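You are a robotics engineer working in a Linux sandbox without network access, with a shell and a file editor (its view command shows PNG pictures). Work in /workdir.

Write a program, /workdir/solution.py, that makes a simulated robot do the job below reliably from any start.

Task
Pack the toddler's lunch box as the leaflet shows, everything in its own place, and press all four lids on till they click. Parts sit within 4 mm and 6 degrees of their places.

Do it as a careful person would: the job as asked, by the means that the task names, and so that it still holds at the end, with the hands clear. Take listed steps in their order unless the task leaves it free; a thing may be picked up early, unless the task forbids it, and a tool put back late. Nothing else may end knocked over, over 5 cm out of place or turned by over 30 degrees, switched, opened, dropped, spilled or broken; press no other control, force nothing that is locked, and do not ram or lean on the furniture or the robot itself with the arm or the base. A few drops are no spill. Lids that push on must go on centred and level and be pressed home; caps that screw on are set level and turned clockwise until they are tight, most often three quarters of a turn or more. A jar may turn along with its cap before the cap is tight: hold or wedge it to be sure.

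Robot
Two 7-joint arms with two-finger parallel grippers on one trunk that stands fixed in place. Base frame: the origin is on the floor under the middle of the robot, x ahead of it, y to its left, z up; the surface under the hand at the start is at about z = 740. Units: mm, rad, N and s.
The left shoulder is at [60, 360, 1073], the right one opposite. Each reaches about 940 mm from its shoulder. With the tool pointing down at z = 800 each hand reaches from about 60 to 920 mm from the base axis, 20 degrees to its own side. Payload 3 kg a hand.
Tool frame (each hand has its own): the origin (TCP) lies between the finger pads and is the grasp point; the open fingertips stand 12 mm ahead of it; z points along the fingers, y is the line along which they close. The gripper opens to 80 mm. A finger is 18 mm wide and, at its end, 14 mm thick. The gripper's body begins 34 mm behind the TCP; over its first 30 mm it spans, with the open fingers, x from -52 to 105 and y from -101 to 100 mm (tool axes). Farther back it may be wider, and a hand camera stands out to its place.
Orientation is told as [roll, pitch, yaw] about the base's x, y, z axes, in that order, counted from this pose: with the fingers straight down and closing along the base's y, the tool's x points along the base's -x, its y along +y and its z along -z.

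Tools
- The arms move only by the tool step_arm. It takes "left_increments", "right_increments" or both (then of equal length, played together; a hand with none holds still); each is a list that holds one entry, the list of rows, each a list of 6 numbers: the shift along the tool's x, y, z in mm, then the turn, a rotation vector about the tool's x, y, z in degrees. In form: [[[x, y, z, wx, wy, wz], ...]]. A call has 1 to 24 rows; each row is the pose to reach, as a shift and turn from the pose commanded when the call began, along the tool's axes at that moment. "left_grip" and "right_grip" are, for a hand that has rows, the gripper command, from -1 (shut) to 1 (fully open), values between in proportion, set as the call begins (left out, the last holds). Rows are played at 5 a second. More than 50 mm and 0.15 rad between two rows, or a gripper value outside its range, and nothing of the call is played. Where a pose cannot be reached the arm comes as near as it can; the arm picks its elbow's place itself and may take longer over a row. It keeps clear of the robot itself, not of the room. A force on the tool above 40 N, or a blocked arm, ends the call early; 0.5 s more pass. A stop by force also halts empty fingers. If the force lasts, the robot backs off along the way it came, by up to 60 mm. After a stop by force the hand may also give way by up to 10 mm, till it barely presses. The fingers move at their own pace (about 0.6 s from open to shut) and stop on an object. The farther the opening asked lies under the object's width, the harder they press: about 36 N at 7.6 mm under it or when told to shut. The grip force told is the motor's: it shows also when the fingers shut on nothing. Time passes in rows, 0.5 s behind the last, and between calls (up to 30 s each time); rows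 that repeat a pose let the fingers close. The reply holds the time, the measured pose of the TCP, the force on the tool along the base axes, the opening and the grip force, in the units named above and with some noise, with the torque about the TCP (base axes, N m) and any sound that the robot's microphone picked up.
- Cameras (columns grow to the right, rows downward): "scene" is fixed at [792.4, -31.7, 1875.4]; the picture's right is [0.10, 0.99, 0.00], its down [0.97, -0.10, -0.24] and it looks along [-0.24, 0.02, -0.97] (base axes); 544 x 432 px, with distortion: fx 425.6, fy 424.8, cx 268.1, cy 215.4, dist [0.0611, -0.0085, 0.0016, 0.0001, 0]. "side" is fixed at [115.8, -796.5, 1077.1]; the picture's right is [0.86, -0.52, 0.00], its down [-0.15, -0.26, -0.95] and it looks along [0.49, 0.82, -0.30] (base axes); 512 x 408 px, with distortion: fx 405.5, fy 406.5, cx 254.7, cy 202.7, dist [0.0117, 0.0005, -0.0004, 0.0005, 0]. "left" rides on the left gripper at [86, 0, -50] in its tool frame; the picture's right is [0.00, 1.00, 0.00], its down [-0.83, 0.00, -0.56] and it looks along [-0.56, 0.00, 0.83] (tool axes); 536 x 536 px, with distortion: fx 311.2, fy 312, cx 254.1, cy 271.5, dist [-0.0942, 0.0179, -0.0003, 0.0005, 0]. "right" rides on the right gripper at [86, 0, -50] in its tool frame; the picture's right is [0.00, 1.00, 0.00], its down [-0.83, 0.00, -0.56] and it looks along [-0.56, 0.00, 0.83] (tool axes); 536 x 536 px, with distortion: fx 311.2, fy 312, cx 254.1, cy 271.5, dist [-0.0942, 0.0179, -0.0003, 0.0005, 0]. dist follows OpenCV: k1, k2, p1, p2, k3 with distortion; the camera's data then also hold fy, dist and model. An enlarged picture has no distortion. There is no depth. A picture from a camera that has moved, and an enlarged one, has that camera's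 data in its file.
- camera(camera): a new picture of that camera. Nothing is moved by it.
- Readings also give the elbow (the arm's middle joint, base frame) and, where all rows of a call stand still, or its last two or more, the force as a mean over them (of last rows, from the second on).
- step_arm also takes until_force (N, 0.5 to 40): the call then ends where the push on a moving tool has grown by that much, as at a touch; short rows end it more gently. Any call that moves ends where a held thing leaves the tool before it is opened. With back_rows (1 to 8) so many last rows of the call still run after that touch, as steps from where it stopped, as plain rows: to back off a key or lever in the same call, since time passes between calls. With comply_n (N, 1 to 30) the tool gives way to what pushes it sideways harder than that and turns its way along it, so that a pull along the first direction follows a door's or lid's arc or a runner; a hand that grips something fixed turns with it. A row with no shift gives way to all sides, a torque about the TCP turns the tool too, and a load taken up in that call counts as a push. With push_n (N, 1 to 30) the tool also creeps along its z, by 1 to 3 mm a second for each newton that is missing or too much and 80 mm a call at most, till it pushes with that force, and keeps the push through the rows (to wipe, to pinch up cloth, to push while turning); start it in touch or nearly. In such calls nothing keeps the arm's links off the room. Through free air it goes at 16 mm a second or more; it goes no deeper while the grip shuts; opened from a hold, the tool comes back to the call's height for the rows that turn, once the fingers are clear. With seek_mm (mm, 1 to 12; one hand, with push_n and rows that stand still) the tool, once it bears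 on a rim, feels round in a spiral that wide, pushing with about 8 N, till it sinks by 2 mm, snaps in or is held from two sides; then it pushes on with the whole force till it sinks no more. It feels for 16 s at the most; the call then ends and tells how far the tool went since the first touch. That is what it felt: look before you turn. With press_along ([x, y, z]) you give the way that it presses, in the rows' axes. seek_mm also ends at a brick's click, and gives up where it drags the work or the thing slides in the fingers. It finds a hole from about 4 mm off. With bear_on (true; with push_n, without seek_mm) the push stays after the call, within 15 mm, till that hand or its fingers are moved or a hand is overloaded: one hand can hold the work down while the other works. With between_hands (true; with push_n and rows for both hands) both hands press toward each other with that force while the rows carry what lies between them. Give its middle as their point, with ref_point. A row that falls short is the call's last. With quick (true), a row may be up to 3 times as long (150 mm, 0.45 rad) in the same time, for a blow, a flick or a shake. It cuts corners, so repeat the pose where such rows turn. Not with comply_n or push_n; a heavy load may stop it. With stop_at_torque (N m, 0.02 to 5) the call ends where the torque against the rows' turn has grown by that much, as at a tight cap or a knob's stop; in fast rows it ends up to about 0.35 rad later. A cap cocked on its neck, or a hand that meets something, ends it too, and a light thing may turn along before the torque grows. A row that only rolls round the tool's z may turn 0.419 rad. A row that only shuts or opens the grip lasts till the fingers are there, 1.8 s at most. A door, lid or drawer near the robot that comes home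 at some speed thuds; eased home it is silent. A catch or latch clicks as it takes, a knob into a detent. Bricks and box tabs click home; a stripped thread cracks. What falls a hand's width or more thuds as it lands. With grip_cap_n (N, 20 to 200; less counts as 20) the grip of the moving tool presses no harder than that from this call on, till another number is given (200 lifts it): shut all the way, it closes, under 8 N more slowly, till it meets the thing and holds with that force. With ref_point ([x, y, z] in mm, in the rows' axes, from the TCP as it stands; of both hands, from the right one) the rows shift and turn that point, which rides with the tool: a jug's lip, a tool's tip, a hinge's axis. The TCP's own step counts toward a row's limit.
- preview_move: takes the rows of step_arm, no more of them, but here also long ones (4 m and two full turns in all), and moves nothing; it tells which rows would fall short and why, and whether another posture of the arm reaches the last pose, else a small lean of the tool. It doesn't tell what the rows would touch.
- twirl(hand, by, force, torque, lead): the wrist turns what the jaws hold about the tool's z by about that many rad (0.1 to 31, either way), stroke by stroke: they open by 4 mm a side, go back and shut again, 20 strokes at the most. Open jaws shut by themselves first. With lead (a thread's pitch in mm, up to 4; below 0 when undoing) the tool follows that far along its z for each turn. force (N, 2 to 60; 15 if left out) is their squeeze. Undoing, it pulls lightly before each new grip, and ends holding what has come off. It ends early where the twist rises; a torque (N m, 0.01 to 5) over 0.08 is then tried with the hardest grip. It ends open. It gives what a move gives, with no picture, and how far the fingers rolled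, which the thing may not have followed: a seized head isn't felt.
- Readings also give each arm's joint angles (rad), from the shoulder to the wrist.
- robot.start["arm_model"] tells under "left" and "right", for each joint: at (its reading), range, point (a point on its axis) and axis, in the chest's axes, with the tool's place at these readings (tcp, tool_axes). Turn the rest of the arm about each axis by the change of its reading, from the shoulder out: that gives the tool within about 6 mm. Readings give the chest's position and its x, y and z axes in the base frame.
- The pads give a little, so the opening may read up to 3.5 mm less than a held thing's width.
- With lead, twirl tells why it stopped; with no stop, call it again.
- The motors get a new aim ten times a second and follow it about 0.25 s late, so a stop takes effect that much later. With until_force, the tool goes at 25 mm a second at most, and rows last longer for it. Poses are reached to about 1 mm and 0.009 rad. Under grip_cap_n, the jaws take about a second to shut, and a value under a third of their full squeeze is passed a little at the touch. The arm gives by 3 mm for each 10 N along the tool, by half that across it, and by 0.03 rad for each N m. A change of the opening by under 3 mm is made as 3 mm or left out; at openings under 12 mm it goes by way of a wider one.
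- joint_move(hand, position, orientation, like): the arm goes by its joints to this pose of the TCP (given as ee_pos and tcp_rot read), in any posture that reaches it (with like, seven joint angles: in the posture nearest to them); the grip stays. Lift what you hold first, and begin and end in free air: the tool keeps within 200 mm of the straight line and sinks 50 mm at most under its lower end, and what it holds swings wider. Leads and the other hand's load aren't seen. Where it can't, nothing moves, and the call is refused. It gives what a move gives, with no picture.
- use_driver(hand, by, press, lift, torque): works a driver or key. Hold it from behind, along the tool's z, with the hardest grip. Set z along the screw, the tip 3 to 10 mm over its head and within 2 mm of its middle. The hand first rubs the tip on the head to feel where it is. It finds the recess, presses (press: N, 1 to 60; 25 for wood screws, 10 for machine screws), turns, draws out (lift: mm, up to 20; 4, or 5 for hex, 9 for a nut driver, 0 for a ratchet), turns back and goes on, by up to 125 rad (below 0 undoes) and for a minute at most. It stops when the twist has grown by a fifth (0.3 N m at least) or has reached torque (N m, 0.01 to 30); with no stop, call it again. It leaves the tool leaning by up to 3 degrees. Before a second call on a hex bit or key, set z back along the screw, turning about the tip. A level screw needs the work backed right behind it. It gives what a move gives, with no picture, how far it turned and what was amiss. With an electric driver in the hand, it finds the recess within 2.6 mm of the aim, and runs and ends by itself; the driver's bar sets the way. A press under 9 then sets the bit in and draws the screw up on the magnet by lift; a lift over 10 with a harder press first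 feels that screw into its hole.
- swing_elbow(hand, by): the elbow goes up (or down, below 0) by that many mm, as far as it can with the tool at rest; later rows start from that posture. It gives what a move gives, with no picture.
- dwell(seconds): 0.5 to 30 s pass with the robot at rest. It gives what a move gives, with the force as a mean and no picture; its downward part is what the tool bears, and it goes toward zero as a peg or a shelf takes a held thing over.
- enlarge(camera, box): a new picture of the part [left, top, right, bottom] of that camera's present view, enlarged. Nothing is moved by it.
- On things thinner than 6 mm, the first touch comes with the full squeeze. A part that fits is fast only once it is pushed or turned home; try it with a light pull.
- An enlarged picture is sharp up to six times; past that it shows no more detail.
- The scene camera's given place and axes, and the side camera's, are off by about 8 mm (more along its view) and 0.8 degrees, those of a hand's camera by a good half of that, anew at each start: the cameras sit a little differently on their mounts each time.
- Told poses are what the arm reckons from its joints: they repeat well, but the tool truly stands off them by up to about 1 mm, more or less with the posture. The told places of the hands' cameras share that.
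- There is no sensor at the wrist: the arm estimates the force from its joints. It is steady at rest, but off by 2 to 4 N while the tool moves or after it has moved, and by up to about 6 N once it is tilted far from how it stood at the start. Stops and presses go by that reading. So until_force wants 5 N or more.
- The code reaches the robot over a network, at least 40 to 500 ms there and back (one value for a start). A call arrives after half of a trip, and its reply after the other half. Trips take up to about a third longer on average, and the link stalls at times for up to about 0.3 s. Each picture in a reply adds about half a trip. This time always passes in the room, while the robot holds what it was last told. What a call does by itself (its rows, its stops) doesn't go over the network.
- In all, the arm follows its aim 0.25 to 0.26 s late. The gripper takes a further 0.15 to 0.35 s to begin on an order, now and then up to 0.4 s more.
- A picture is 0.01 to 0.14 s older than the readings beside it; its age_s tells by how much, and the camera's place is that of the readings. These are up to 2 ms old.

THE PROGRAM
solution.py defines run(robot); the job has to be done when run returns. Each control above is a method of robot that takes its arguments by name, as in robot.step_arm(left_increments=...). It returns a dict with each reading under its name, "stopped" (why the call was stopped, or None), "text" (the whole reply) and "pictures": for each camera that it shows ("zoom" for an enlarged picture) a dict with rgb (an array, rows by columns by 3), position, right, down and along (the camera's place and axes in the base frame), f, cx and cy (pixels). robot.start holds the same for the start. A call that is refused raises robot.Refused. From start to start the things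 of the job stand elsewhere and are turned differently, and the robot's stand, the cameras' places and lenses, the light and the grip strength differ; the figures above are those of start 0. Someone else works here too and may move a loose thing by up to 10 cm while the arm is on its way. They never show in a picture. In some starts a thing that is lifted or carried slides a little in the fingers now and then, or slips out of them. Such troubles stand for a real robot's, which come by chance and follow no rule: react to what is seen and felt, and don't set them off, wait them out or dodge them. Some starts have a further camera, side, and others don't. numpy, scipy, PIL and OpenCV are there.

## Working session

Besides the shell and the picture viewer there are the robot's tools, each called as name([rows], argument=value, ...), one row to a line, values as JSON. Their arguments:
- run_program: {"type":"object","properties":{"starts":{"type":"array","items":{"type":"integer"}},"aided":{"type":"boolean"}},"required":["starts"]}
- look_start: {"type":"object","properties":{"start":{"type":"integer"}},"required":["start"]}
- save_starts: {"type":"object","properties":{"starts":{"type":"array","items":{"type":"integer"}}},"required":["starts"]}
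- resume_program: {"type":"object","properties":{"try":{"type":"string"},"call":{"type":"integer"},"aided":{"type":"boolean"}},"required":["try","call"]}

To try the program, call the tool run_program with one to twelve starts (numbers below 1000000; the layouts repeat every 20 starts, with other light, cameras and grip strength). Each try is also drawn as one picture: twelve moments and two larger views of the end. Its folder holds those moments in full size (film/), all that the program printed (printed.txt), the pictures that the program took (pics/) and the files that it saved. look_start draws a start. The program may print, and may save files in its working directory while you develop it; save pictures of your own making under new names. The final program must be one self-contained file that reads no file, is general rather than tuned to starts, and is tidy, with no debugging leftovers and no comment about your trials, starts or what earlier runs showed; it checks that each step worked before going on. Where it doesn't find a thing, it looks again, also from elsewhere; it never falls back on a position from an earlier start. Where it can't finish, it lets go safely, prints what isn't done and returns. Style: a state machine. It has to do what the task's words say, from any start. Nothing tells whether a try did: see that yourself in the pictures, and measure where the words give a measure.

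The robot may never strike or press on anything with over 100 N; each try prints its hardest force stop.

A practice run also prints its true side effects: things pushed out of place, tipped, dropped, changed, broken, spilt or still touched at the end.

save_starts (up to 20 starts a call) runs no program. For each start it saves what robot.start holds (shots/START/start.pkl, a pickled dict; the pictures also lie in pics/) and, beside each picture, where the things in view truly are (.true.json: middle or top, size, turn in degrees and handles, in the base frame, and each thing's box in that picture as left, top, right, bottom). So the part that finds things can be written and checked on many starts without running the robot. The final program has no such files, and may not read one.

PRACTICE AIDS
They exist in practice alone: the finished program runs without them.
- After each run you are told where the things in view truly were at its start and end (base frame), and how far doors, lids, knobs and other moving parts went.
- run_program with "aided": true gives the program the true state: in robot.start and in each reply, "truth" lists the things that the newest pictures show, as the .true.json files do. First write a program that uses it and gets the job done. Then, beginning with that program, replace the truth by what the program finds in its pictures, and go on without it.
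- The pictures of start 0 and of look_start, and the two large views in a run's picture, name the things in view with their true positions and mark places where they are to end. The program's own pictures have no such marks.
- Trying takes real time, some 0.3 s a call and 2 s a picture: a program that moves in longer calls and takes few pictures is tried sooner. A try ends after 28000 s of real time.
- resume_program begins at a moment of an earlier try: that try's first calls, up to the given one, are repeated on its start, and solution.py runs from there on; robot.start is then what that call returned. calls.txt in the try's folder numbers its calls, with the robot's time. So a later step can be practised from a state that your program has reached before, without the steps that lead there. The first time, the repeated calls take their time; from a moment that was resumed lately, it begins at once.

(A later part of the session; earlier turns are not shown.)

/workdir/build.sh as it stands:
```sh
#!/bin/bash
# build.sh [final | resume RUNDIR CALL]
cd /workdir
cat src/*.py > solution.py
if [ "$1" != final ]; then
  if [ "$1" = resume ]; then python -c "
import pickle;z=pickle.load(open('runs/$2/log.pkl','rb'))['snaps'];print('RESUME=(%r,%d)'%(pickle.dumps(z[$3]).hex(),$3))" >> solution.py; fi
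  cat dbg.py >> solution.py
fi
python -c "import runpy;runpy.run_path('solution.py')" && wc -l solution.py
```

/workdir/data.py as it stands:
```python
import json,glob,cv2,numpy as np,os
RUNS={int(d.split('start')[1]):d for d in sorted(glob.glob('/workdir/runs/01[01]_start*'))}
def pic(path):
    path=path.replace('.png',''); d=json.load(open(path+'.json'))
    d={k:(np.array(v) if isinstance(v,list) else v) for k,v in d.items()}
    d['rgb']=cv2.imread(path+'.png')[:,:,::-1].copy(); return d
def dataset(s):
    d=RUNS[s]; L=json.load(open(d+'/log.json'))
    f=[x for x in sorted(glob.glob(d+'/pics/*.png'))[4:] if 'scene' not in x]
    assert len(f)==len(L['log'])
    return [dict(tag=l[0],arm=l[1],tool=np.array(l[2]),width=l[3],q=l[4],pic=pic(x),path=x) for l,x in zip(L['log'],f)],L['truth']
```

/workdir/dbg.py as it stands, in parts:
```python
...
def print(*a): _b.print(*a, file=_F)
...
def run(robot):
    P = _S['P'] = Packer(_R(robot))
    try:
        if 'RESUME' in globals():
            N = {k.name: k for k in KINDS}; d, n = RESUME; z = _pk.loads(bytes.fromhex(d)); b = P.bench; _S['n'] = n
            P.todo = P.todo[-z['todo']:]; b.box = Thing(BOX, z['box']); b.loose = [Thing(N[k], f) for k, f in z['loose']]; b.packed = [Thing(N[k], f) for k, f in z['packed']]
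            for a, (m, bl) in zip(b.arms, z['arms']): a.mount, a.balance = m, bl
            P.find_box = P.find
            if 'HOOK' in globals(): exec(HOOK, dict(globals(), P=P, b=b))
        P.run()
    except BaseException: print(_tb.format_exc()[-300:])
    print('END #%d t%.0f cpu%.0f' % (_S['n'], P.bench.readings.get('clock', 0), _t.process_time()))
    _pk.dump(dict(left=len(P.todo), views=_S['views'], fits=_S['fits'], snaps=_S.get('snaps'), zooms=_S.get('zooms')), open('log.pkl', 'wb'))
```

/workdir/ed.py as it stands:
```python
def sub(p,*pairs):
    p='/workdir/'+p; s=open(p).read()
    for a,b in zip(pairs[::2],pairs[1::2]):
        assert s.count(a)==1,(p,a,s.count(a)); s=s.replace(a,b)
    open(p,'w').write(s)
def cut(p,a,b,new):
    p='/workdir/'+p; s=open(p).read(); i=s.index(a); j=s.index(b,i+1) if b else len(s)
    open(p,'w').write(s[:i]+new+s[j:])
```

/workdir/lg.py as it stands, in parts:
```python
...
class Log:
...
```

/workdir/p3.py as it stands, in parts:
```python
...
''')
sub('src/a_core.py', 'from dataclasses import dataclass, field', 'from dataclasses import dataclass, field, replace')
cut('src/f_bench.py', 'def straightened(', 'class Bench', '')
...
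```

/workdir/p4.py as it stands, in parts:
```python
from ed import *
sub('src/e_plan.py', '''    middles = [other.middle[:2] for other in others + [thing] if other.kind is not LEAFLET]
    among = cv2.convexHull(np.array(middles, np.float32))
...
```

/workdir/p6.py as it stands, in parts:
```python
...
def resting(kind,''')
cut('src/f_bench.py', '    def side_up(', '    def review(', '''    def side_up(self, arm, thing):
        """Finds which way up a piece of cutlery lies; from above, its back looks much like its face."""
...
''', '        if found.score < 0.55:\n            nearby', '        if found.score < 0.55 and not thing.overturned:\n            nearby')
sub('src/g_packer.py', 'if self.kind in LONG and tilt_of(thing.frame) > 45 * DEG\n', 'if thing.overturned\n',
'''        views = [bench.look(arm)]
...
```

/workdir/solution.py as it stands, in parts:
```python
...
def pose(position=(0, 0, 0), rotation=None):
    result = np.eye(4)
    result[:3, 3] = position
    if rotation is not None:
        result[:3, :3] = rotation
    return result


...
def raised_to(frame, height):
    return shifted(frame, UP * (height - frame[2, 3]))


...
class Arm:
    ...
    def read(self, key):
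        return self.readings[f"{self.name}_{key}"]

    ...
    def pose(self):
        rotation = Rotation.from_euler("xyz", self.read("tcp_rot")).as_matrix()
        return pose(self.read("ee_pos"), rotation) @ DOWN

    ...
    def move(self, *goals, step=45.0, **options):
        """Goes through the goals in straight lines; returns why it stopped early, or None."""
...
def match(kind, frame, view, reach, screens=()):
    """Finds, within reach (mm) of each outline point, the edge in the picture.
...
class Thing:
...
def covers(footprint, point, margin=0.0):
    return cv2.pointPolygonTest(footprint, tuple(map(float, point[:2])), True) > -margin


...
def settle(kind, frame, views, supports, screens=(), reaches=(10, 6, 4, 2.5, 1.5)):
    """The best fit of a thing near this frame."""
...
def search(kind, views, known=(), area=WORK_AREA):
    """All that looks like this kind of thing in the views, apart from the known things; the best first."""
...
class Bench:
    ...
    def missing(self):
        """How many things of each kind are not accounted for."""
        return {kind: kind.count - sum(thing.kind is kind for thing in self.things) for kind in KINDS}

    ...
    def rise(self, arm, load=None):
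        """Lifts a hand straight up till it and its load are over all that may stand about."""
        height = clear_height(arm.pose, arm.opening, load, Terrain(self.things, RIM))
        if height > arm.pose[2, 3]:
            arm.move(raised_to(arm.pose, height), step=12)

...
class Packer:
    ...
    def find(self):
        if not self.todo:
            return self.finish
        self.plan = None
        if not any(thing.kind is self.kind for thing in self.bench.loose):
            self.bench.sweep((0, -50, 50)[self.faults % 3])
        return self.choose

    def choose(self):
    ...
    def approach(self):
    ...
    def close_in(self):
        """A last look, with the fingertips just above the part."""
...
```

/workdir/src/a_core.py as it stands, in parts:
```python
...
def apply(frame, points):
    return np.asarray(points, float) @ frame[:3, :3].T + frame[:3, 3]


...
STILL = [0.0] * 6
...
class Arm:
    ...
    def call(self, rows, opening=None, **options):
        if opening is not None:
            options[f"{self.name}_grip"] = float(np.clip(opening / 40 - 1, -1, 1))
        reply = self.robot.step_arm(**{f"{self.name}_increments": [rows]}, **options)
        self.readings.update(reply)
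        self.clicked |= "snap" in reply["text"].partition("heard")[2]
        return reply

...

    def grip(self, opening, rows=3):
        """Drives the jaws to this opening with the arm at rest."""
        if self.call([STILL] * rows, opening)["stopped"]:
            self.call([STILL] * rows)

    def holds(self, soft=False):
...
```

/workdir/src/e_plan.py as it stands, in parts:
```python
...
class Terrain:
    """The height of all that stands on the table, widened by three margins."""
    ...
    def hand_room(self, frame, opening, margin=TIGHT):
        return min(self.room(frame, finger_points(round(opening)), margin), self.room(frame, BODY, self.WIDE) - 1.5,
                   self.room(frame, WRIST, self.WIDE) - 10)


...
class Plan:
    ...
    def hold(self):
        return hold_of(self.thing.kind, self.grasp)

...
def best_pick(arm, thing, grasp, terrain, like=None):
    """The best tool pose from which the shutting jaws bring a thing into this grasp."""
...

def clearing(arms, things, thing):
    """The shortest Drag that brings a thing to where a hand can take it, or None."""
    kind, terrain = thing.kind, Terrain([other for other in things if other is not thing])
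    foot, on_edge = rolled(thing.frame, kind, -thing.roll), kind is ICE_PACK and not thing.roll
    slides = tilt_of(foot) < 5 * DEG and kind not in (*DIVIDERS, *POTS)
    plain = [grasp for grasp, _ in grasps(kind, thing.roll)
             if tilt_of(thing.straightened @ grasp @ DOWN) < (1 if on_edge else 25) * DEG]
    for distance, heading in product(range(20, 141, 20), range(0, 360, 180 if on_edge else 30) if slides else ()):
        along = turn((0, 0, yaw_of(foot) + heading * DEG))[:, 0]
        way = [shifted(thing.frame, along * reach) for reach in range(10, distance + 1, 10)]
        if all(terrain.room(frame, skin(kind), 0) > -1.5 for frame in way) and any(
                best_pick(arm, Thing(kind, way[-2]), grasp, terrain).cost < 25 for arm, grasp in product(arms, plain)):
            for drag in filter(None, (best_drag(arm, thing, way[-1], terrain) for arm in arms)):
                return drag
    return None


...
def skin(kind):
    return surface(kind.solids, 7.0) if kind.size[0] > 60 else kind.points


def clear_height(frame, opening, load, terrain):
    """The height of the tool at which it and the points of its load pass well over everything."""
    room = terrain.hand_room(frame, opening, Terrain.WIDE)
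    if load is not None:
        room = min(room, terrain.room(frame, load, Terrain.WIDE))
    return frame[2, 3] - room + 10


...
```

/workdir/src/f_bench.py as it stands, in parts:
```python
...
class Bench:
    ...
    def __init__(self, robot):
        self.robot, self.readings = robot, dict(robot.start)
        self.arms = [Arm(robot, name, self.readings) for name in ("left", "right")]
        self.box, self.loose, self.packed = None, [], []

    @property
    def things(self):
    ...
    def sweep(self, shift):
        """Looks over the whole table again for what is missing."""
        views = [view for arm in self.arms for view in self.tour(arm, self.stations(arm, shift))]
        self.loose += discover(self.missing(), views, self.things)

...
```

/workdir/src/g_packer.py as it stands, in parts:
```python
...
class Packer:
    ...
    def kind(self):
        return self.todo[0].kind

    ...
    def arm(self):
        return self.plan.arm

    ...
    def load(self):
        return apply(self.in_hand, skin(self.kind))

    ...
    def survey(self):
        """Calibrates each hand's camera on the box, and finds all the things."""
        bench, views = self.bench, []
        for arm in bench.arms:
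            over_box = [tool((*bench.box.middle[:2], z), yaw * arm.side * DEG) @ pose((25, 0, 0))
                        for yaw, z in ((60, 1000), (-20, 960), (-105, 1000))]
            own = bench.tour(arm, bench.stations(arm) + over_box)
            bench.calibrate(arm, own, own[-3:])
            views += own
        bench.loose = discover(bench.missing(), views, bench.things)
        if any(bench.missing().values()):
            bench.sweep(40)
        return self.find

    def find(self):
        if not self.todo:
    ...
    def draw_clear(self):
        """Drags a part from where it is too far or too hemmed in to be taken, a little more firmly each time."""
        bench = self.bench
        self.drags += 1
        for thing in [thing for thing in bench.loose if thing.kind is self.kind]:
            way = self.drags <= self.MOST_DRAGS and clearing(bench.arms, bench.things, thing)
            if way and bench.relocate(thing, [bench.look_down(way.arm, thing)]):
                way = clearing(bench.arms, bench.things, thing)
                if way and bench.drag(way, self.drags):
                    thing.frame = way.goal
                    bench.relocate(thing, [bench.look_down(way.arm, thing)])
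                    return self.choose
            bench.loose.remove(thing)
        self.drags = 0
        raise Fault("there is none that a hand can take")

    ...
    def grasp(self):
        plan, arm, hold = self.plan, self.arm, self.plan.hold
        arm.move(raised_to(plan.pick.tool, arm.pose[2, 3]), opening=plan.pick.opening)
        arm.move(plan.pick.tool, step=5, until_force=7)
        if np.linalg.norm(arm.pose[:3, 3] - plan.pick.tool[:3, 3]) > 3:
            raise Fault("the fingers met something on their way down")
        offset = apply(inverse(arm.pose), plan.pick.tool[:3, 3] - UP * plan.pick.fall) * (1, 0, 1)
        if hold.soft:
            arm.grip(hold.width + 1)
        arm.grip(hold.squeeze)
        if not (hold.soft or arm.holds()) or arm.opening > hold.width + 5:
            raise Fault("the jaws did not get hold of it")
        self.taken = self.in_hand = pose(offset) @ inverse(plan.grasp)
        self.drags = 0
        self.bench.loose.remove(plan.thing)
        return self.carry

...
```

```bash
cd /workdir; cat hook_dent.txt; grep -c "left the tool" runs/0[2-3]*/dbg.txt | awk -F: '$2>0' | wc -l; grep -h -B3 -A2 "left the tool" runs/03[1-7]*/dbg.txt | grep -E "left the tool|grasp #|close_in" | cut -c1-140 | head -90
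```

```text
HOOK='''
HOLDS[SANDWICH].squeeze=30; HOLDS[MUFFIN].squeeze=25; HOLDS[RICE_CAKE].squeeze=25; P.todo=P.todo[:3]
'''
43
    close_in rice cake v257 s0.73 n169 d[ 0.  -0.1  0.1] a0.0 err[0.6 1.3 0.1] y0.0 t0/0
     #261 l [667.3 466.8 757. ] F[-0.3  0.4  1.4] w44.8/2.1 row 3 (left hand): the held thing left the tool; the commanded p 
    grasp #262 w44.8/2.0
    close_in rice cake v313 s0.93 n169 d[-0.2 -0.3  0.1] a0.2 err[0.7 0.4 0.1] y0.0 t0/0
     #317 l [480.6 325.5 758.4] F[-0.4  0.   2.9] w38.5/10.4 row 3 (left hand): the held thing left the tool; the commanded p 
    grasp #318 w45.1/1.0
    close_in muffin v228 s0.89 n122 d[ 0.5 -0.6 -0.3] a0.1 err[0.9 0.6 0.2] y0.0 t0/0
    grasp #232 w45.2/1.7
     #234 l [601.6 -78.9 836.3] F[0.  0.7 1.1] w45.2/1.4 row 11 (left hand): the held thing left the tool; the commanded  
muffin: the left hand was stopped on its way: stopped in row 11 (left hand): the held thing left the tool; the commanded pose is now the mea
    close_in rice cake v251 s0.94 n169 d[-0.1  0.4 -0. ] a0.1 err[ 0.3  0.2 -0.2] y0.0 t0/0
     #255 r [508.  107.9 766.9] F[-0.3 -1.  -0.2] w44.8/0.9 row 3 (right hand): the held thing left the tool; the commanded  
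    grasp #256 w44.8/1.9
    close_in rice cake v296 s0.79 n170 d[ 0.3 -0.2  0.4] a0.6 err[ 0.5  0.4 -0.4] y0.0 t22/22
    grasp #300 w45.2/1.1
     #301 l [488.2 189.6 772.9] F[-0.7 -0.3  0.1] w45.2/1.2 row 1 (left hand): the held thing left the tool; the commanded p 
    close_in orange pot v104 s1.00 n113 d[-0.   0.3 -0.1] a0.0 err[-0.9  0.3 -0.1] y0.0 t0/0
    grasp #107 w48.3/28.2
     #108 r [ 759.8 -137.2  823.6] F[ 0.9 -1.1  1.9] w40.6/0.1 row 5 (right hand): the held thing left the tool; the commanded  
    close_in muffin v256 s0.89 n122 d[ 0.7 -1.  -0.1] a0.1 err[ 0.2 -1.4  0.4] y0.0 t0/0
    grasp #260 w45.1/1.2
     #261 l [425.3 210.  781.9] F[-0.6 -0.1 -0.2] w45.1/1.4 row 2 (left hand): the held thing left the tool; the commanded p 
    close_in rice cake v280 s0.93 n142 d[-0.2  0.1  0.1] a0.1 err[-1.4 -0.   0. ] y0.0 t0/0
     #284 r [576.8  51.7 756.8] F[ 0.4 -0.8  1.8] w45.4/1.9 row 3 (right hand): the held thing left the tool; the commanded  
    grasp #285 w45.4/1.1
    close_in rice cake v320 s0.95 n169 d[-0.   0.2  0.1] a0.2 err[-1.1 -1.2 -0.1] y0.0 t0/0
     #324 l [532.5 245.5 766.8] F[ 0.2 -0.2  3.1] w45.4/0.8 row 3 (left hand): the held thing left the tool; the commanded p 
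    grasp #325 w45.4/2.2
    close_in spoon v389 s0.90 n75 d[-0.2 -0.2 -0.1] a0.4 err[-0.8  1.8  5. ] y-0.6 t8/0
    grasp #392 w17.3/28.9
     #394 r [516.   14.5 828.2] F[-0.6  0.4  0.2] w9.3/0.0 row 8 (right hand): the held thing left the tool; the commanded  
spoon: the right hand was stopped on its way: stopped in row 8 (right hand): the held thing left the tool; the commanded pose is now the mea
    close_in ice pack v426 s1.00 n89 d[ 0.1  0.  -0.1] a0.1 err[-0.7  0.8 -0.3] y-0.4 t0/0
    grasp #429 w19.5/29.6
     #430 r [753.7  12.  845.8] F[ 0.1 -1.4  0.7] w11.5/0.0 row 6 (right hand): the held thing left the tool; the commanded  
    close_in muffin v243 s1.00 n82 d[-0.3 -0.2 -0.3] a0.0 err[-1.6  1.6  0.2] y0.0 t0/0
     #247 l [932.9 282.6 770.8] F[ 0.7 -0.8  0.9] w44.9/1.4 row 3 (left hand): the held thing left the tool; the commanded p 
    grasp #248 w44.9/1.5
    close_in rice cake v281 s0.90 n169 d[0.2 0.1 0. ] a0.2 err[-1.1  1.1  0. ] y0.0 t0/0
     #285 l [706.4 349.6 767.6] F[-0.2 -2.3 -0.8] w45.5/1.8 row 3 (left hand): the held thing left the tool; the commanded p 
    grasp #286 w45.5/1.1
    close_in rice cake v322 s0.93 n169 d[0.2 0.1 0.2] a0.1 err[-1.1  0.6  0.1] y0.0 t0/0
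    grasp #326 w45.5/1.6
     #327 l [674.  229.4 776.4] F[-0.2 -1.  -1.3] w45.5/1.8 row 1 (left hand): the held thing left the tool; the commanded p 
    close_in rice cake v252 s0.92 n169 d[-0.3 -0.  -0. ] a0.1 err[-1.2  0.5  0. ] y0.0 t0/0
    grasp #256 w45.4/1.4
     #257 r [393.9 101.2 765.3] F[-0.4 -0.2 -0.9] w45.4/1.4 row 1 (right hand): the held thing left the tool; the commanded  
    close_in rice cake v291 s0.79 n169 d[0.1 0.4 0.2] a0.2 err[-1.   0.2  0.1] y0.0 t0/0
     #295 l [509.5 319.1 757.6] F[ 0.3 -0.4  0.9] w45.4/1.1 row 3 (left hand): the held thing left the tool; the commanded p 
    grasp #296 w45.4/1.6
    close_in rice cake v310 s0.98 n169 d[-0.1  0.1  0.2] a0.2 err[-1.   0.7  0.2] y0.0 t0/0
     #314 r [560.  102.3 767.3] F[1.3 0.3 0.8] w45.4/1.5 row 3 (right hand): the held thing left the tool; the commanded  
    grasp #315 w45.4/1.4
    close_in rice cake v287 s0.79 n169 d[-0.1  0.2 -0.1] a0.1 err[-0.7  1.5 -0.2] y0.0 t0/0
     #291 l [472.8 324.3 757.2] F[-1.7  1.4 -1.8] w45.1/1.7 row 3 (left hand): the held thing left the tool; the commanded p 
    grasp #292 w45.1/1.6
    close_in rice cake v329 s0.48 n169 d[ 0.4  0.2 -0.3] a0.1 err[-0.3  1.2 -0.7] y0.0 t0/0
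     #333 l [933.2 375.6 757.1] F[-1.4  0.1 -0.5] w45.1/1.6 row 3 (left hand): the held thing left the tool; the commanded p 
    grasp #334 w45.1/1.1
    close_in rice cake v294 s0.87 n169 d[ 0.1 -0.2  0.1] a0.2 err[-0.2  0.1 -0. ] y0.0 t0/0
     #298 l [688.1 455.1 757.4] F[ 0.2 -0.1  0.7] w45.5/1.5 row 3 (left hand): the held thing left the tool; the commanded p 
    grasp #299 w45.5/1.5
    close_in muffin v247 s0.87 n123 d[-0.1 -0.1 -0.3] a0.1 err[-0.7 -1.   0.2] y0.0 t0/0
     #251 l [588.3 166.6 780.4] F[ 1.9  0.2 -1.4] w38.4/9.0 row 3 (left hand): the held thing left the tool; the commanded p 
    grasp #252 w45.1/0.8
    close_in rice cake v305 s0.86 n169 d[-0.1  0.4  0.1] a1.3 err[-0.7  0.8  0. ] y0.0 t17/16
    grasp #309 w45.6/1.1
     #310 l [486.7 172.8 802.6] F[ 0.7 -0.5 -1.2] w45.4/1.5 row 4 (left hand): the held thing left the tool; the commanded p 
    close_in pot lid v192 s0.93 n188 d[-0.2 -0.2  0.1] a0.2 
    grasp #195 w55.4/28.3
     #197 r [ 512.7 -287.6  823. ] F[-2.8 -0.9  0.1] w49.4/0.1 row 5 (right hand): the held thing left the tool; the commanded  
pot lid: the right hand was stopped on its way: stopped in row 5 (right hand): the held thing left the tool; the commanded pose is now the m
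    close_in muffin v259 s0.93 n123 d[ 0.   0.9 -0.1] a0.2 err[-0.7  1.   0.5] y0.0 t0/0
     #263 r [468.3  75.4 780.4] F[-2.7 -1.3  0.6] w44.2/1.6 row 3 (right hand): the held thing left the tool; the commanded  
    grasp #264 w44.2/1.5
    close_in rice cake v280 s0.92 n169 d[0.  0.1 0.1] a0.1 err[-2.3 -0.1  0. ] y0.0 t0/0
     #284 l [567.4 178.6 766.5] F[1.3 0.9 0.5] w43.9/2.7 row 3 (left hand): the held thing left the tool; the commanded p 
    grasp #285 w43.7/2.3
    close_in rice cake v319 s0.81 n169 d[0.1 0.  0. ] a0.2 err[-1.1 -0.4  0. ] y0.0 t17/17
     #323 l [428.  192.9 763.9] F[ 0.7 -1.2 -0.1] w45.4/1.3 row 3 (left hand): the held thing left the tool; the commanded p 
    grasp #324 w45.4/1.1
    close_in ice pack v587 s1.00 n69 d[ 0.1 -0.   0.4] a0.1 err[-2.3 -0.7  0.7] y-0.1 t90/90
    grasp #590 w45.7/28.7
     #592 l [531.3 123.7 873. ] F[ 1.6  2.3 -0.9] w35.8/0.0 row 4 (left hand): the held thing left the tool; the commanded p ['heard: thud']
ice pack: the left hand was stopped on its way: stopped in row 4 (left hand): the held thing left the tool; the commanded pose is now the me
    close_in rice cake v249 s0.96 n169 d[-0.   0.1 -0.1] a0.2 err[-0.3  0.8 -0.2] y0.0 t0/0
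     #253 r [507.2 108.4 768.4] F[0.9 0.3 1.4] w45.4/0.7 row 3 (right hand): the held thing left the tool; the commanded  
    grasp #254 w45.6/0.1
    close_in rice cake v249 s0.83 n169 d[0.2 0.2 0.3] a0.1 err[ 0.1 -0.4  0.3] y0.0 t0/0
     #253 l [467.7 308.5 767.6] F[ 1.4 -0.4  0.3] w45.6/1.5 row 3 (left hand): the held thing left the tool; the commanded p 
```

```bash
cd /workdir; cat > y1.py <<'E'
from lg import *
L=Log('037_start99')
ns=(230,241,256,267,282,290)
for n in ns:
    if n in L.V:
        v=L.V[n]; print(n, v['tool'][:3,3], v['opening'], [(t['name'],np.array(t['centre']),t['yaw'],t['tilt'],t['size']) for t in v['truth'] if t['name'] in('mini muffin',)])
from PIL import Image
ims=[Image.open(L.files[n]).convert('RGB') for n in ns]
W=Image.new('RGB',(536*3,536*2))
for i,im in enumerate(ims): W.paste(im,(536*(i%3),536*(i//3)))
W.resize((1206,804)).save('a.png')
E
python y1.py
```

```text
230 [853.3 239.9 804.7] 68.8 [('mini muffin', array([854., 239., 760.]), -93.0, 0, [50.0, 50.0, 41.0])]
241 [852.9 239.1 837.5] 46.0 [('mini muffin', array([853., 238., 760.]), -93.0, 0, [50.0, 50.0, 41.0])]
256 [852.4 238.7 804.3] 69.0 [('mini muffin', array([853., 238., 760.]), -93.0, 0, [50.0, 50.0, 41.0])]
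267 [853.2 237.9 837.8] 44.9 [('mini muffin', array([853., 237., 760.]), -93.0, 0, [50.0, 50.0, 41.0])]
282 [853.  237.2 804.8] 68.9 [('mini muffin', array([853., 237., 760.]), -93.0, 0, [50.0, 50.0, 41.0])]
290 [ 543.  -136.4  836.7] 44.5 [('mini muffin', array([ 543., -136.,  827.]), 147.0, 1, [50.0, 50.0, 41.0])]
```

View /workdir/a.png

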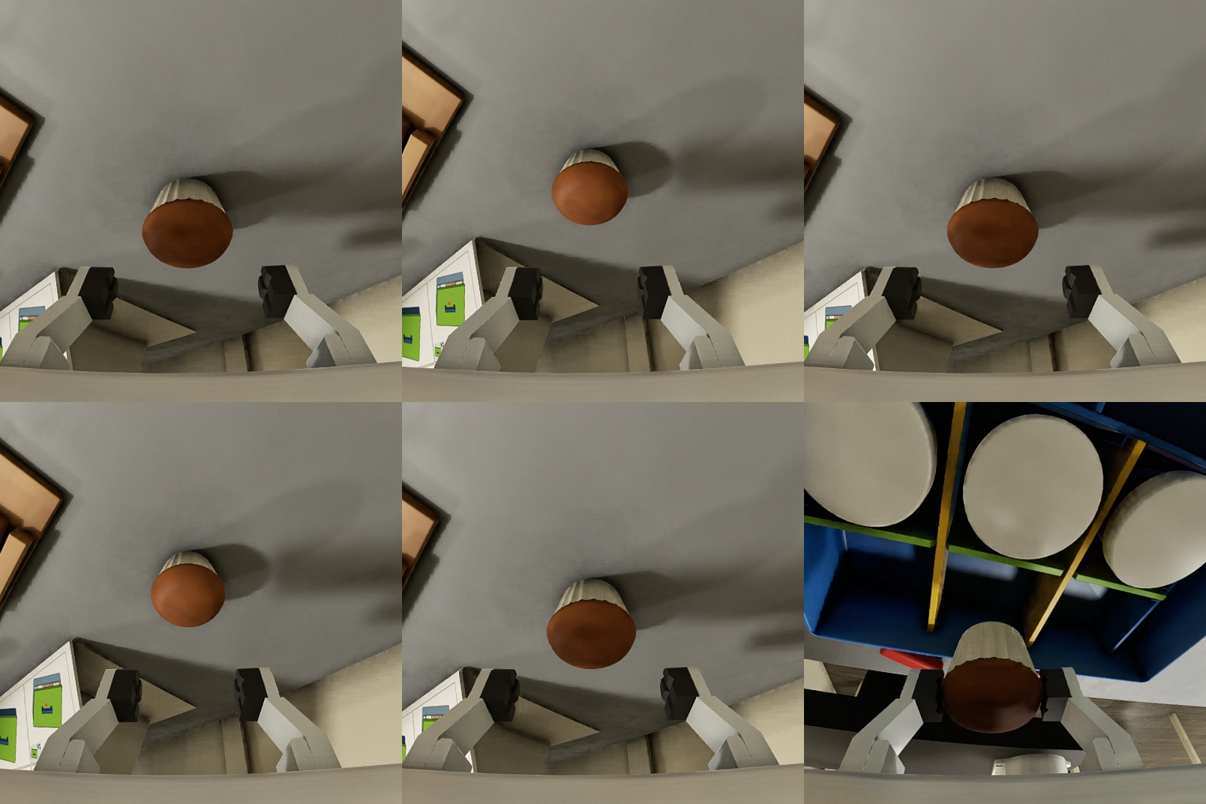

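```bash
cd /workdir; grep -l "squeeze=25" runs/*/solution.py; for f in $(grep -l "squeeze=25" runs/*/solution.py); do d=$(dirname $f); ls $d; cat $d/printed.txt | head; grep -E "grasp|lower" $d/dbg.txt | head; done; cat > y3.py <<'E'
import glob,re,collections
C=collections.defaultdict(list)
for f in sorted(glob.glob('runs/02[3-9]*/dbg.txt')+glob.glob('runs/03*/dbg.txt')):
    L=open(f).read().split('\n'); kind=None
    for i,l in enumerate(L):
        m=re.match(r'FIND (.*) #',l)
        if m: kind=m.group(1)
        m=re.match(r'\s+grasp #\d+ w([\d.]+)/([\d.]+)',l)
        if m and kind in('muffin','rice cake','sandwich'):
            st='left the tool' in L[i-1]
            w0=re.search(r' w([\d.]+)/',L[i-1]).group(1) if st else None
            nxt='\n'.join(L[i+1:i+12]); bad='did not come up' in nxt or 'slipped' in nxt
            C[kind].append((float(m.group(1)),float(m.group(2)),w0,bad,f[5:-8]))
for k,v in C.items():
    print(k,len(v),'stops',sum(x[2] is not None for x in v),'deep',sum(x[2] is not None and float(x[2])<42 for x in v))
    for x in v:
        if x[3] or (k!='sandwich' and x[0]<44) or x[1]>6.5: print('   ',x)
E
python y3.py
```

```text
runs/028_start85/solution.py
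calls.txt
dbg.txt
film
film.png
log.pkl
pics
printed.txt
solution.py
    grasp #234 w27.3/11.7
    lower #241 d[-0.2 -0.3 -0.5] w27.3/11.6
    grasp #278 w27.3/11.0
    lower #285 d[ 0.5  0.5 -0.5] w27.3/11.6
    grasp #303 w46.6/36.9
    lower #310 d[-0.4  0.1 -0.1] w46.6/36.5
muffin 52 stops 24 deep 4
    (45.4, 0.6, None, True, '023_start58')
    (37.3, 8.9, '42.7', True, '023_start58')
    (43.2, 2.6, '43.5', False, '026_start77')
    (27.3, 11.7, None, False, '028_start85')
    (45.2, 1.2, None, True, '029_start90')
    (45.2, 1.9, None, True, '029_start93')
    (43.5, 2.5, '43.7', False, '036_start95')
    (43.5, 2.5, '43.8', False, '037_start98')
    (42.6, 3.6, '43.2', True, '037_start99')
    (38.7, 11.0, '43.2', True, '037_start99')
rice cake 85 stops 60 deep 6
    (45.3, 1.5, None, True, '026_start77')
    (43.8, 2.4, '44.0', False, '026_start81')
    (27.3, 11.0, None, False, '028_start85')
    (45.3, 1.6, None, True, '029_start68')
    (43.7, 2.3, '43.9', False, '036_start89')
    (43.7, 2.3, '43.7', False, '037_start97')
    (43.9, 2.2, '44.1', False, '037_start99')
sandwich 80 stops 0 deep 0
    (48.8, 7.6, None, False, '023_start58')
    (48.8, 7.1, None, False, '023_start58')
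    (48.9, 6.6, None, False, '023_start60')
    (48.9, 7.0, None, False, '023_start60')
    (48.9, 9.8, None, False, '023_start63')
    (48.6, 9.7, None, False, '026_start70')
    (49.0, 6.8, None, False, '026_start74')
    (49.0, 6.7, None, False, '026_start74')
    (48.7, 7.3, None, False, '026_start76')
    (48.7, 7.5, None, False, '026_start76')
    (48.9, 7.2, None, False, '026_start77')
    (48.6, 7.7, None, False, '026_start77')
    (48.9, 7.5, None, False, '026_start81')
    (48.6, 8.8, None, False, '026_start81')
    (48.9, 6.8, None, False, '026_start85')
    (48.9, 7.8, None, False, '026_start85')
    (49.1, 10.4, None, False, '027_start70')
    (46.6, 36.9, None, False, '028_start85')
    (49.0, 6.7, None, False, '029_start68')
    (48.8, 7.6, None, False, '029_start69')
    (48.8, 8.1, None, False, '029_start69')
    (49.0, 10.0, None, False, '029_start90')
    (48.8, 7.6, None, False, '029_start93')
    (48.8, 7.6, None, False, '029_start93')
    (48.8, 7.0, None, False, '031_start133')
    (49.0, 6.8, None, False, '031_start75')
    (49.0, 6.7, None, False, '031_start79')
    (48.8, 6.9, None, False, '031_start80')
    (48.8, 7.0, None, False, '036_start89')
    (49.0, 6.9, None, False, '036_start92')
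    (48.9, 6.6, None, False, '036_start94')
    (48.7, 8.9, None, False, '036_start95')
    (48.9, 8.0, None, False, '036_start95')
    (49.0, 7.8, None, False, '037_start120')
    (49.0, 7.9, None, False, '037_start120')
    (48.9, 6.8, None, False, '037_start122')
    (48.8, 7.7, None, False, '037_start124')
    (48.9, 6.6, None, False, '037_start96')
    (48.9, 6.8, None, False, '037_start96')
    (49.0, 6.6, None, False, '037_start99')
```

```bash
cd /workdir; python - <<'E'
from ed import *
sub('src/e_plan.py',
'''    """The height of the tool at which it and the points of its load pass well over everything."""
    room = terrain.hand_room(frame, opening, Terrain.WIDE)
    if load is not None:
        room = min(room, terrain.room(frame, load, Terrain.WIDE))
''','''    """The height of the tool at which it and the points of its load pass well over everything."""
    room = terrain.hand_room(frame, opening, Terrain.WIDE)
    if load is not None:
        sag = 5 + 0.2 * abs(load[:, 0]).max()       # should the load slide and swing in the jaws
        room = min(room, terrain.room(frame, load, Terrain.WIDE) - sag)
''',
'''def clearing(arms, things, thing):
    """The shortest Drag that brings a thing to where a hand can take it, or None."""''',
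'''def clearing(arms, things, thing, ground):
    """The shortest Drag that brings a thing to where a hand can take it without leaving the ground, or None."""''',
'''        if all(terrain.room(frame, skin(kind), 0) > -1.5 for frame in way) and any(
                best_pick(arm, Thing(kind, way[-2]), grasp, terrain).cost < 25 for arm, grasp in product(arms, plain)):
''','''        if (covers(ground, apply(way[-1], kind.middle), -12)
                and all(terrain.room(frame, skin(kind), 0) > -1.5 for frame in way)
                and any(best_pick(arm, Thing(kind, way[-2]), grasp, terrain).cost < 25 for arm, grasp in product(arms, plain))):
''')
sub('src/g_packer.py',
'''clearing(bench.arms, bench.things, thing)
            if way and bench.relocate''','''clearing(bench.arms, bench.things, thing, bench.ground)
            if way and bench.relocate''',
'''                way = clearing(bench.arms, bench.things, thing)
''','''                way = clearing(bench.arms, bench.things, thing, bench.ground)
''',
'''            bench.sweep(40)
        return self.find
''','''            bench.sweep(40)
        bench.ground = cv2.convexHull(np.vstack([thing.footprint for thing in bench.things]))
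        return self.find
''',
'''            arm.grip(hold.width + 1)
        arm.grip(hold.squeeze)
''','''            arm.grip(hold.width + 1)
        arm.grip(hold.squeeze, settle=hold.soft)
''')
sub('src/f_bench.py','''        self.box, self.loose, self.packed = None, [], []
''','''        self.box, self.loose, self.packed = None, [], []
        self.ground = None      # the outline round where the things stood at first: that much is surely table
''')
sub('src/a_core.py','''    def grip(self, opening, rows=3):
        """Drives the jaws to this opening with the arm at rest."""
        if self.call([STILL] * rows, opening)["stopped"]:
            self.call([STILL] * rows)
''','''    def grip(self, opening, settle=False):
        """Drives the jaws to this opening with the arm at rest; on soft food they take a while to settle."""
        if self.call([STILL] * 3, opening)["stopped"] or settle:
            for _ in range(5):
                before = self.opening
                if not self.call([STILL] * 3)["stopped"] and abs(self.opening - before) < 0.5:
                    break
''')
sub('dbg.py',"P.find_box = P.find\n","P.find_box = P.find; b.ground = cv2.convexHull(np.vstack([t.footprint for t in b.things]))\n")
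E
grep -n "\.grip(" src/*.py; grep -n "FIND muffin" runs/037_start99/dbg.txt | head -1
./build.sh resume 037_start99 225; cat hook_dent.txt >> solution.py; tail -3 solution.py
```

```text
src/g_packer.py:189:            arm.grip(hold.width + 1)
src/g_packer.py:190:        arm.grip(hold.squeeze, settle=hold.soft)
src/g_packer.py:262:        arm.grip(plan.place.opening + 14 * left.overturned)
src/g_packer.py:370:            arm.grip(max(self.plan.pick.opening, arm.opening))
src/g_packer.py:414:                arm.grip(self.plan.hold.release)
118:FIND muffin #225 t444 cpu36 j3 0.4 0.4
2081 solution.py
HOOK='''
HOLDS[SANDWICH].squeeze=30; HOLDS[MUFFIN].squeeze=25; HOLDS[RICE_CAKE].squeeze=25; P.todo=P.todo[:3]
'''
```

```bash
cd /workdir; python - <<'E'
from ed import *
sub('src/g_packer.py','''        if any(bench.missing().values()):
            bench.sweep(40)
        bench.ground = cv2.convexHull(np.vstack([thing.footprint for thing in bench.things]))
''','''        bench.ground = cv2.convexHull(np.vstack([thing.footprint for thing in bench.things]))
        if any(bench.missing().values()):
            bench.sweep(40)
''')
E
./build.sh resume 037_start99 225; cat hook_dent.txt >> solution.py
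```

```text
2081 solution.py
```

resume_program(try="037_start99", call=225, aided=true)

```text
start 99: the program ran to its end; ended at 1013 s after 292 calls; force stops 1, the hardest at 40 N; side effects: rice cake broken; rice cake broken; lunch muffin broken; picture: runs/038_start99/film.png
truly, at the start (base frame, mm): lunch box middle [595.0, -150.0, 768.0], turned -90.0 degrees; long divider middle [746.0, 140.0, 764.0], turned -90.0 degrees; short divider middle [674.0, 140.0, 764.0], turned -90.0 degrees; short divider middle [710.0, 140.0, 764.0], turned -90.0 degrees; purple snack pot middle [579.0, -541.0, 759.0], turned 129.0 degrees; green snack pot middle [466.0, -569.0, 759.0], turned -62.0 degrees; orange snack pot middle [526.0, -330.0, 759.0], turned -22.0 degrees; sandwich square middle [521.0, 23.0, 761.0], turned -177.0 degrees; rice cake middle [510.0, 319.0, 748.0], turned 31.0 degrees; sandwich square middle [630.0, 294.0, 756.0], turned 28.0 degrees; rice cake middle [395.0, 101.0, 748.0], turned 62.0 degrees; mini muffin middle [854.0, 239.0, 760.0], turned -93.0 degrees; ice pack middle [735.0, -111.0, 763.0], turned -105.0 degrees; chunky spoon middle [441.0, -66.0, 748.0], turned 63.0 degrees; chunky fork middle [434.0, -210.0, 748.0], turned 2.0 degrees; snack pot lid middle [432.0, -322.0, 745.0], turned 28.0 degrees
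truly, at the end (base frame, mm): lunch box middle [596.0, -152.0, 768.0], turned -90.0 degrees; long divider middle [578.0, -137.0, 762.0], turned -90.0 degrees; short divider middle [578.0, -172.0, 762.0], turned -180.0 degrees; short divider middle [578.0, -103.0, 762.0], turned 0.0 degrees; purple snack pot middle [612.0, -68.0, 763.0], turned 175.0 degrees; green snack pot middle [612.0, -137.0, 763.0], turned -18.0 degrees; orange snack pot middle [613.0, -206.0, 763.0], turned -7.0 degrees; sandwich square middle [521.0, 23.0, 761.0], turned -177.0 degrees; rice cake middle [547.0, -205.0, 768.0], turned -58.0 degrees; sandwich square middle [630.0, 294.0, 756.0], turned 28.0 degrees; rice cake middle [546.0, -206.0, 752.0], turned -15.0 degrees; mini muffin middle [545.0, -138.0, 764.0], turned 147.0 degrees; ice pack middle [735.0, -111.0, 763.0], turned -105.0 degrees; chunky spoon middle [441.0, -66.0, 748.0], turned 63.0 degrees; chunky fork middle [434.0, -210.0, 748.0], turned 2.0 degrees; snack pot lid middle [612.0, -68.0, 781.0], turned 59.0 degrees
```

```bash
cd /workdir; cut -c1-170 runs/038_start99/dbg.txt | head -80; cat runs/038_start99/printed.txt | tail -5
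```

```text
FIND muffin #225 t444 cpu0 j3 0.4 0.4
  plan left c35 at[853.4 238.4 761. ] pick t8 c3 o69 l0.0 g(-1,p8) place z794 fall19 
    relocate muffin v228 s0.92 n116 d[ 0.7  0.1 -0.5] a11.3 err[ 0.1 -0.6  0.4] y0.0 t0/0
    close_in muffin v230 s0.95 n124 d[ 0.1 -0.6 -0.1] a0.1 err[ 0.3 -1.2  0.3] y0.0 t0/0
    grasp #236 w27.0/12.8
    load_in_hand muffin v239 s0.84 n96 d[ 1.1 -0.8  0.9] a0.8 err[ 0.5 -1.2  0.6] y0.0 t1/0
    load_in_hand muffin v239 s0.84 n96 d[ 2.  -0.5  4.5] a1.0 err[ 1.4 -1.   1.1] y0.0 t1/0
    follow_box lunch box v239 s1.00 n67 d[ 1.5 -0.1 -0.1] a0.2 err[-0.4 -1.4 -0.7] y0.2 t0/0
    lower #243 d[ 0.3  0.4 -0.6] w27.0/12.8
    follow_box lunch box v247 s1.00 n124 d[ 0.3 -1.9 -0. ] a0.0 err[-0.  -1.3 -0.7] y0.2 t0/0
    measure muffin v247 s0.48 n83 d[ 1.1 -3.9 -0. ] a0.1 err[ 1.5 -6.9  0.7] y0.0 t0/0
    measure muffin v249 s0.39 n166 d[ 0.3 -0.3  0. ] a0.2 err[ 1.7 -7.2  0.8] y0.0 t0/0
    CHECK off[ 1.3 -4.2  0. ] TRUE-err[ 0.5 -1.5  0.7] y0.0 t0/0
  NUDGE check
    follow_box lunch box v256 s1.00 n125 d[ 0.  -0.2  0.1] a0.0 err[-0.  -1.5 -0.6] y0.2 t0/0
    measure muffin v256 s0.48 n83 d[-0.  -0.2  0. ] a0.1 err[ 1.7 -6.6  0.7] y0.0 t0/0
    measure muffin v258 s0.42 n166 d[ 0.1 -0.   0. ] a0.2 err[ 1.8 -6.6  0.8] y0.0 t0/0
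    CHECK off[ 1.4 -4.4  0. ] TRUE-err[ 0.5 -0.5  0.7] y0.0 t0/0
  NUDGE check
    follow_box lunch box v265 s1.00 n125 d[ 0.1  0.3 -0. ] a0.0 err[ 0.  -1.2 -0.7] y0.2 t0/0
    measure muffin v265 s0.45 n83 d[ 0.  -0.3  0. ] a0.1 err[ 1.9 -6.6  0.7] y0.0 t0/0
    measure muffin v267 s0.39 n166 d[ 0.1 -0.1  0. ] a0.1 err[ 2.  -6.7  0.8] y0.0 t0/0
    CHECK off[ 1.5 -4.8  0. ] TRUE-err[ 0.5 -0.5  0.7] y0.0 t0/0
  NUDGE check
    follow_box lunch box v274 s1.00 n124 d[ 0.1 -0.2 -0. ] a0.0 err[ 0.1 -1.4 -0.7] y0.2 t0/0
    measure muffin v274 s0.46 n83 d[ 0.2 -0.1  0. ] a0.0 err[ 2.3 -7.   0.7] y0.0 t0/0
    measure muffin v276 s0.42 n166 d[-0.  -0.2  0. ] a0.1 err[ 2.2 -7.1  0.8] y0.0 t0/0
    CHECK off[ 1.7 -5.1  0. ] TRUE-err[ 0.5 -0.5  0.7] y0.0 t0/0
  NUDGE check
    follow_box lunch box v283 s1.00 n124 d[-0.2  0.1 -0. ] a0.0 err[-0.1 -1.2 -0.7] y0.2 t0/0
    measure muffin v283 s0.45 n83 d[ 0.3 -0.3  0. ] a0.1 err[ 1.3 -6.3  0.7] y0.0 t0/0
    measure muffin v285 s0.39 n166 d[ 0.4 -0.2  0.1] a0.2 err[ 1.8 -6.5  0.8] y0.0 t0/0
    CHECK off[ 2.4 -5.7  0. ] TRUE-err[-0.5  0.5  0.7] y0.0 t0/0
FIND rice cake #285 t574 cpu3 j3 0.0 0.0
  plan right c38 at[394.  100.7 748.2] pick t0 c0 o69 l0.0 g(0,p0) place z798 fall37 
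    relocate rice cake v288 s0.91 n169 d[-0.2 -0.3 -0.2] a2.4 err[-1.2 -0.6 -0. ] y0.0 t0/0
    close_in rice cake v290 s0.91 n169 d[ 0.3 -0.2  0.3] a0.2 err[-0.9 -0.8  0.2] y0.0 t0/0
    grasp #296 w27.0/9.7
    load_in_hand rice cake v299 s0.84 n110 d[-0.9  0.9 -0.5] a0.6 err[-2.4 -0.5  1.4] y0.0 t1/0
    load_in_hand rice cake v299 s0.71 n117 d[-0.1  0.9 -2.8] a16.1 err[-1.6 -0.4 -4. ] y0.0 t16/0
    follow_box lunch box v299 s0.94 n170 d[-0.6  1.3 -0.1] a0.0 err[-0.6  0.  -0.8] y0.2 t0/0
    lower #303 d[-0.4 -0.5  0.2] w27.0/9.8
    follow_box lunch box v307 s0.99 n230 d[-0.2 -0.1 -0.2] a0.0 err[-0.9 -0.1 -0.9] y0.1 t0/0
    measure rice cake v307 s0.34 n77 d[-0.5  3.2 -0.1] a0.2 err[-2.7  2.5 -7.4] y0.0 t0/0
    measure rice cake v309 s0.34 n154 d[-1.8  4.2  0. ] a1.0 err[-4.   3.5 -7.3] y0.0 t0/0
rice cake: it is not to be seen in its place
    CHECK off[0. 0. 0.] TRUE-err[-1.5 -0.5  0. ] y0.0 t0/0
    follow_box lunch box v313 s1.00 n230 d[-0.   0.3 -0.2] a0.0 err[-0.9  0.2 -0.8] y0.1 t0/0
  SEEK [(array([509.9, 318.7, 747.9]), 's0.00', False, 'err[-0.1 -0.3 -0.1] y0.0 t0/0')] find
FIND rice cake #315 t635 cpu5 j3 0.4 0.2
  plan left c68 at[509.9 318.7 747.9] pick t0 c0 o69 l0.0 g(0,p0) place z767 fall0 VIA [580.  100.  750.1]
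    relocate rice cake v319 s0.91 n169 d[-0.1 -0.3  0. ] a2.0 err[-0.2 -0.5 -0.1] y0.0 t0/0
    close_in rice cake v321 s0.92 n169 d[ 0.   0.5 -0. ] a0.1 err[-0.2 -0.  -0.2] y0.0 t0/0
     #325 l [511.2 319.2 762.4] F[-1.9  0.   4. ] w29.5/14.4 row 3 (left hand): the force on the tool passed its limit at 40  
    grasp #327 w27.0/13.0
    load_in_hand rice cake v330 s0.85 n112 d[-1.7  3.5 -2. ] a0.5 err[-0.7  2.   3. ] y0.0 t0/0
    load_in_hand rice cake v330 s0.78 n111 d[-1.2  2.3 -4.5] a15.1 err[-0.3  0.9 -2.5] y0.0 t15/0
    lower #334 d[0.3 0.4 2.5] w27.0/13.2
FIND rice cake #336 t674 cpu6 j3 0.2 0.2
  plan right c38 at[580.3 100.4 760.6] pick t0 c0 o69 l0.0 g(0,p0) place z798 fall37 
     #338 unwind
    relocate rice cake v340 s0.44 n169 d[ 4.7 -1.6 -2.6] a1.6 err[ 4.  -0.2  0. ] y0.0 t0/0
    close_in rice cake v342 s0.43 n169 d[0.3 0.  0.1] a0.1 err[ 4.3 -0.1  0.1] y0.0 t0/0
    grasp #347 w27.0/10.7
    load_in_hand rice cake v350 s0.68 n120 d[-3.6 -0.8 -1.4] a0.6 err[-2.8 -1.2  1.5] y0.0 t1/0
    load_in_hand rice cake v350 s0.67 n116 d[-2.7 -0.8 -4. ] a14.5 err[-1.9 -1.2 -4.1] y0.0 t15/0
    follow_box lunch box v350 s0.94 n169 d[ 0.  -0.1 -0.1] a0.1 err[-0.9  0.1 -0.8] y0.2 t0/0
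    lower #354 d[ 0.3  0.9 -0.4] w27.0/11.1
    follow_box lunch box v358 s0.99 n230 d[-0.   0.1 -0.2] a0.1 err[-0.9  0.1 -0.9] y0.1 t0/0
    measure rice cake v358 s0.29 n77 d[1.6 5.2 0. ] a0.3 err[-0.7  4.7 -7.3] y0.0 t0/0
    measure rice cake v360 s0.28 n154 d[ 1.7  3.  -0.1] a1.1 err[-0.6  2.5 -7.4] y0.0 t0/0
rice cake: it is not to be seen in its place
    CHECK off[-0.  0.  0.] TRUE-err[-1.5 -0.5  0. ] y0.0 t0/0
    follow_box lunch box v364 s1.00 n230 d[ 0.1  0.1 -0.2] a0.0 err[-0.8  0.2 -0.9] y0.1 t0/0
  SEEK [(array([ 544.3, -204.7,  759. ]), 's0.48', True, 'err[-1.7  1.3  7. ] y0.0 t25/0')] find
FIND rice cake #366 t733 cpu8 j3 0.3 0.5
rice cake: there is none that a hand can take
RECOVER rice cake #366 t733 cpu9 j3 0.3 0.5
FIND rice cake #366 t733 cpu9 j3 0.3 0.5
rice cake: there is none that a hand can take
```

```bash
cd /workdir; ./build.sh resume 037_start99 225; cat >> solution.py <<'E'
HOOK='''
def trial(arm, seq, rows):
    out=[]
    arm.grip(60)
    for w in seq:
        r=arm.call([STILL]*rows, w); out.append('%s>%.1f/%.1f%s'%(w,arm.opening,arm.read('grip_force'),'*' if r['stopped'] else ''))
        for _ in range(2 if w<47 else 0):
            r=arm.call([STILL]); out.append('%.1f/%.1f%s'%(arm.opening,arm.read('grip_force'),'*' if r['stopped'] else ''))
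    print(' '.join(out))
for k in (0,1):
    P.find(); P.choose(); P.approach(); P.close_in()
    plan,arm=P.plan,P.arm
    arm.move(raised_to(plan.pick.tool, arm.pose[2, 3]), opening=plan.pick.opening)
    arm.move(plan.pick.tool, step=5, until_force=7)
    for seq,rows in (((51,45.3),3),((51,45.3),1),((51.5,48.4,45.3),3),((45.3,),3),((45.3,),1),((52,46.5),3),((50,46.5),3)):
        for _ in range(4): trial(arm,seq,rows)
    arm.grip(69); b.rise(arm); P.todo.pop(0)
P.todo=[]
'''
E
```

```text
2081 solution.py
```

resume_program(try="037_start99", call=225, aided=true)

```text
start 99: the program ran to its end; ended at 836 s after 291 calls; force stops 1, the hardest at 40 N; side effects: none; picture: runs/039_start99/film.png
truly, at the start (base frame, mm): lunch box middle [595.0, -150.0, 768.0], turned -90.0 degrees; long divider middle [746.0, 140.0, 764.0], turned -90.0 degrees; short divider middle [674.0, 140.0, 764.0], turned -90.0 degrees; short divider middle [710.0, 140.0, 764.0], turned -90.0 degrees; purple snack pot middle [579.0, -541.0, 759.0], turned 129.0 degrees; green snack pot middle [466.0, -569.0, 759.0], turned -62.0 degrees; orange snack pot middle [526.0, -330.0, 759.0], turned -22.0 degrees; sandwich square middle [521.0, 23.0, 761.0], turned -177.0 degrees; rice cake middle [510.0, 319.0, 748.0], turned 31.0 degrees; sandwich square middle [630.0, 294.0, 756.0], turned 28.0 degrees; rice cake middle [395.0, 101.0, 748.0], turned 62.0 degrees; mini muffin middle [854.0, 239.0, 760.0], turned -93.0 degrees; ice pack middle [735.0, -111.0, 763.0], turned -105.0 degrees; chunky spoon middle [441.0, -66.0, 748.0], turned 63.0 degrees; chunky fork middle [434.0, -210.0, 748.0], turned 2.0 degrees; snack pot lid middle [432.0, -322.0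, 745.0], turned 28.0 degrees
truly, at the end (base frame, mm): lunch box middle [596.0, -150.0, 768.0], turned -90.0 degrees; long divider middle [578.0, -136.0, 762.0], turned -90.0 degrees; short divider middle [579.0, -170.0, 762.0], turned 180.0 degrees; short divider middle [578.0, -102.0, 762.0], turned 0.0 degrees; purple snack pot middle [611.0, -67.0, 763.0], turned 175.0 degrees; green snack pot middle [612.0, -136.0, 763.0], turned -18.0 degrees; orange snack pot middle [612.0, -205.0, 763.0], turned -7.0 degrees; sandwich square middle [521.0, 23.0, 761.0], turned -177.0 degrees; rice cake middle [510.0, 319.0, 748.0], turned 31.0 degrees; sandwich square middle [630.0, 294.0, 756.0], turned 28.0 degrees; rice cake middle [393.0, 103.0, 748.0], turned 60.0 degrees; mini muffin middle [853.0, 238.0, 760.0], turned -93.0 degrees; ice pack middle [735.0, -111.0, 763.0], turned -105.0 degrees; chunky spoon middle [441.0, -66.0, 748.0], turned 63.0 degrees; chunky fork middle [434.0, -210.0, 748.0], turned 2.0 degrees; snack pot lid middle [611.0, -67.0, 781.0], turned 59.0 degrees
```

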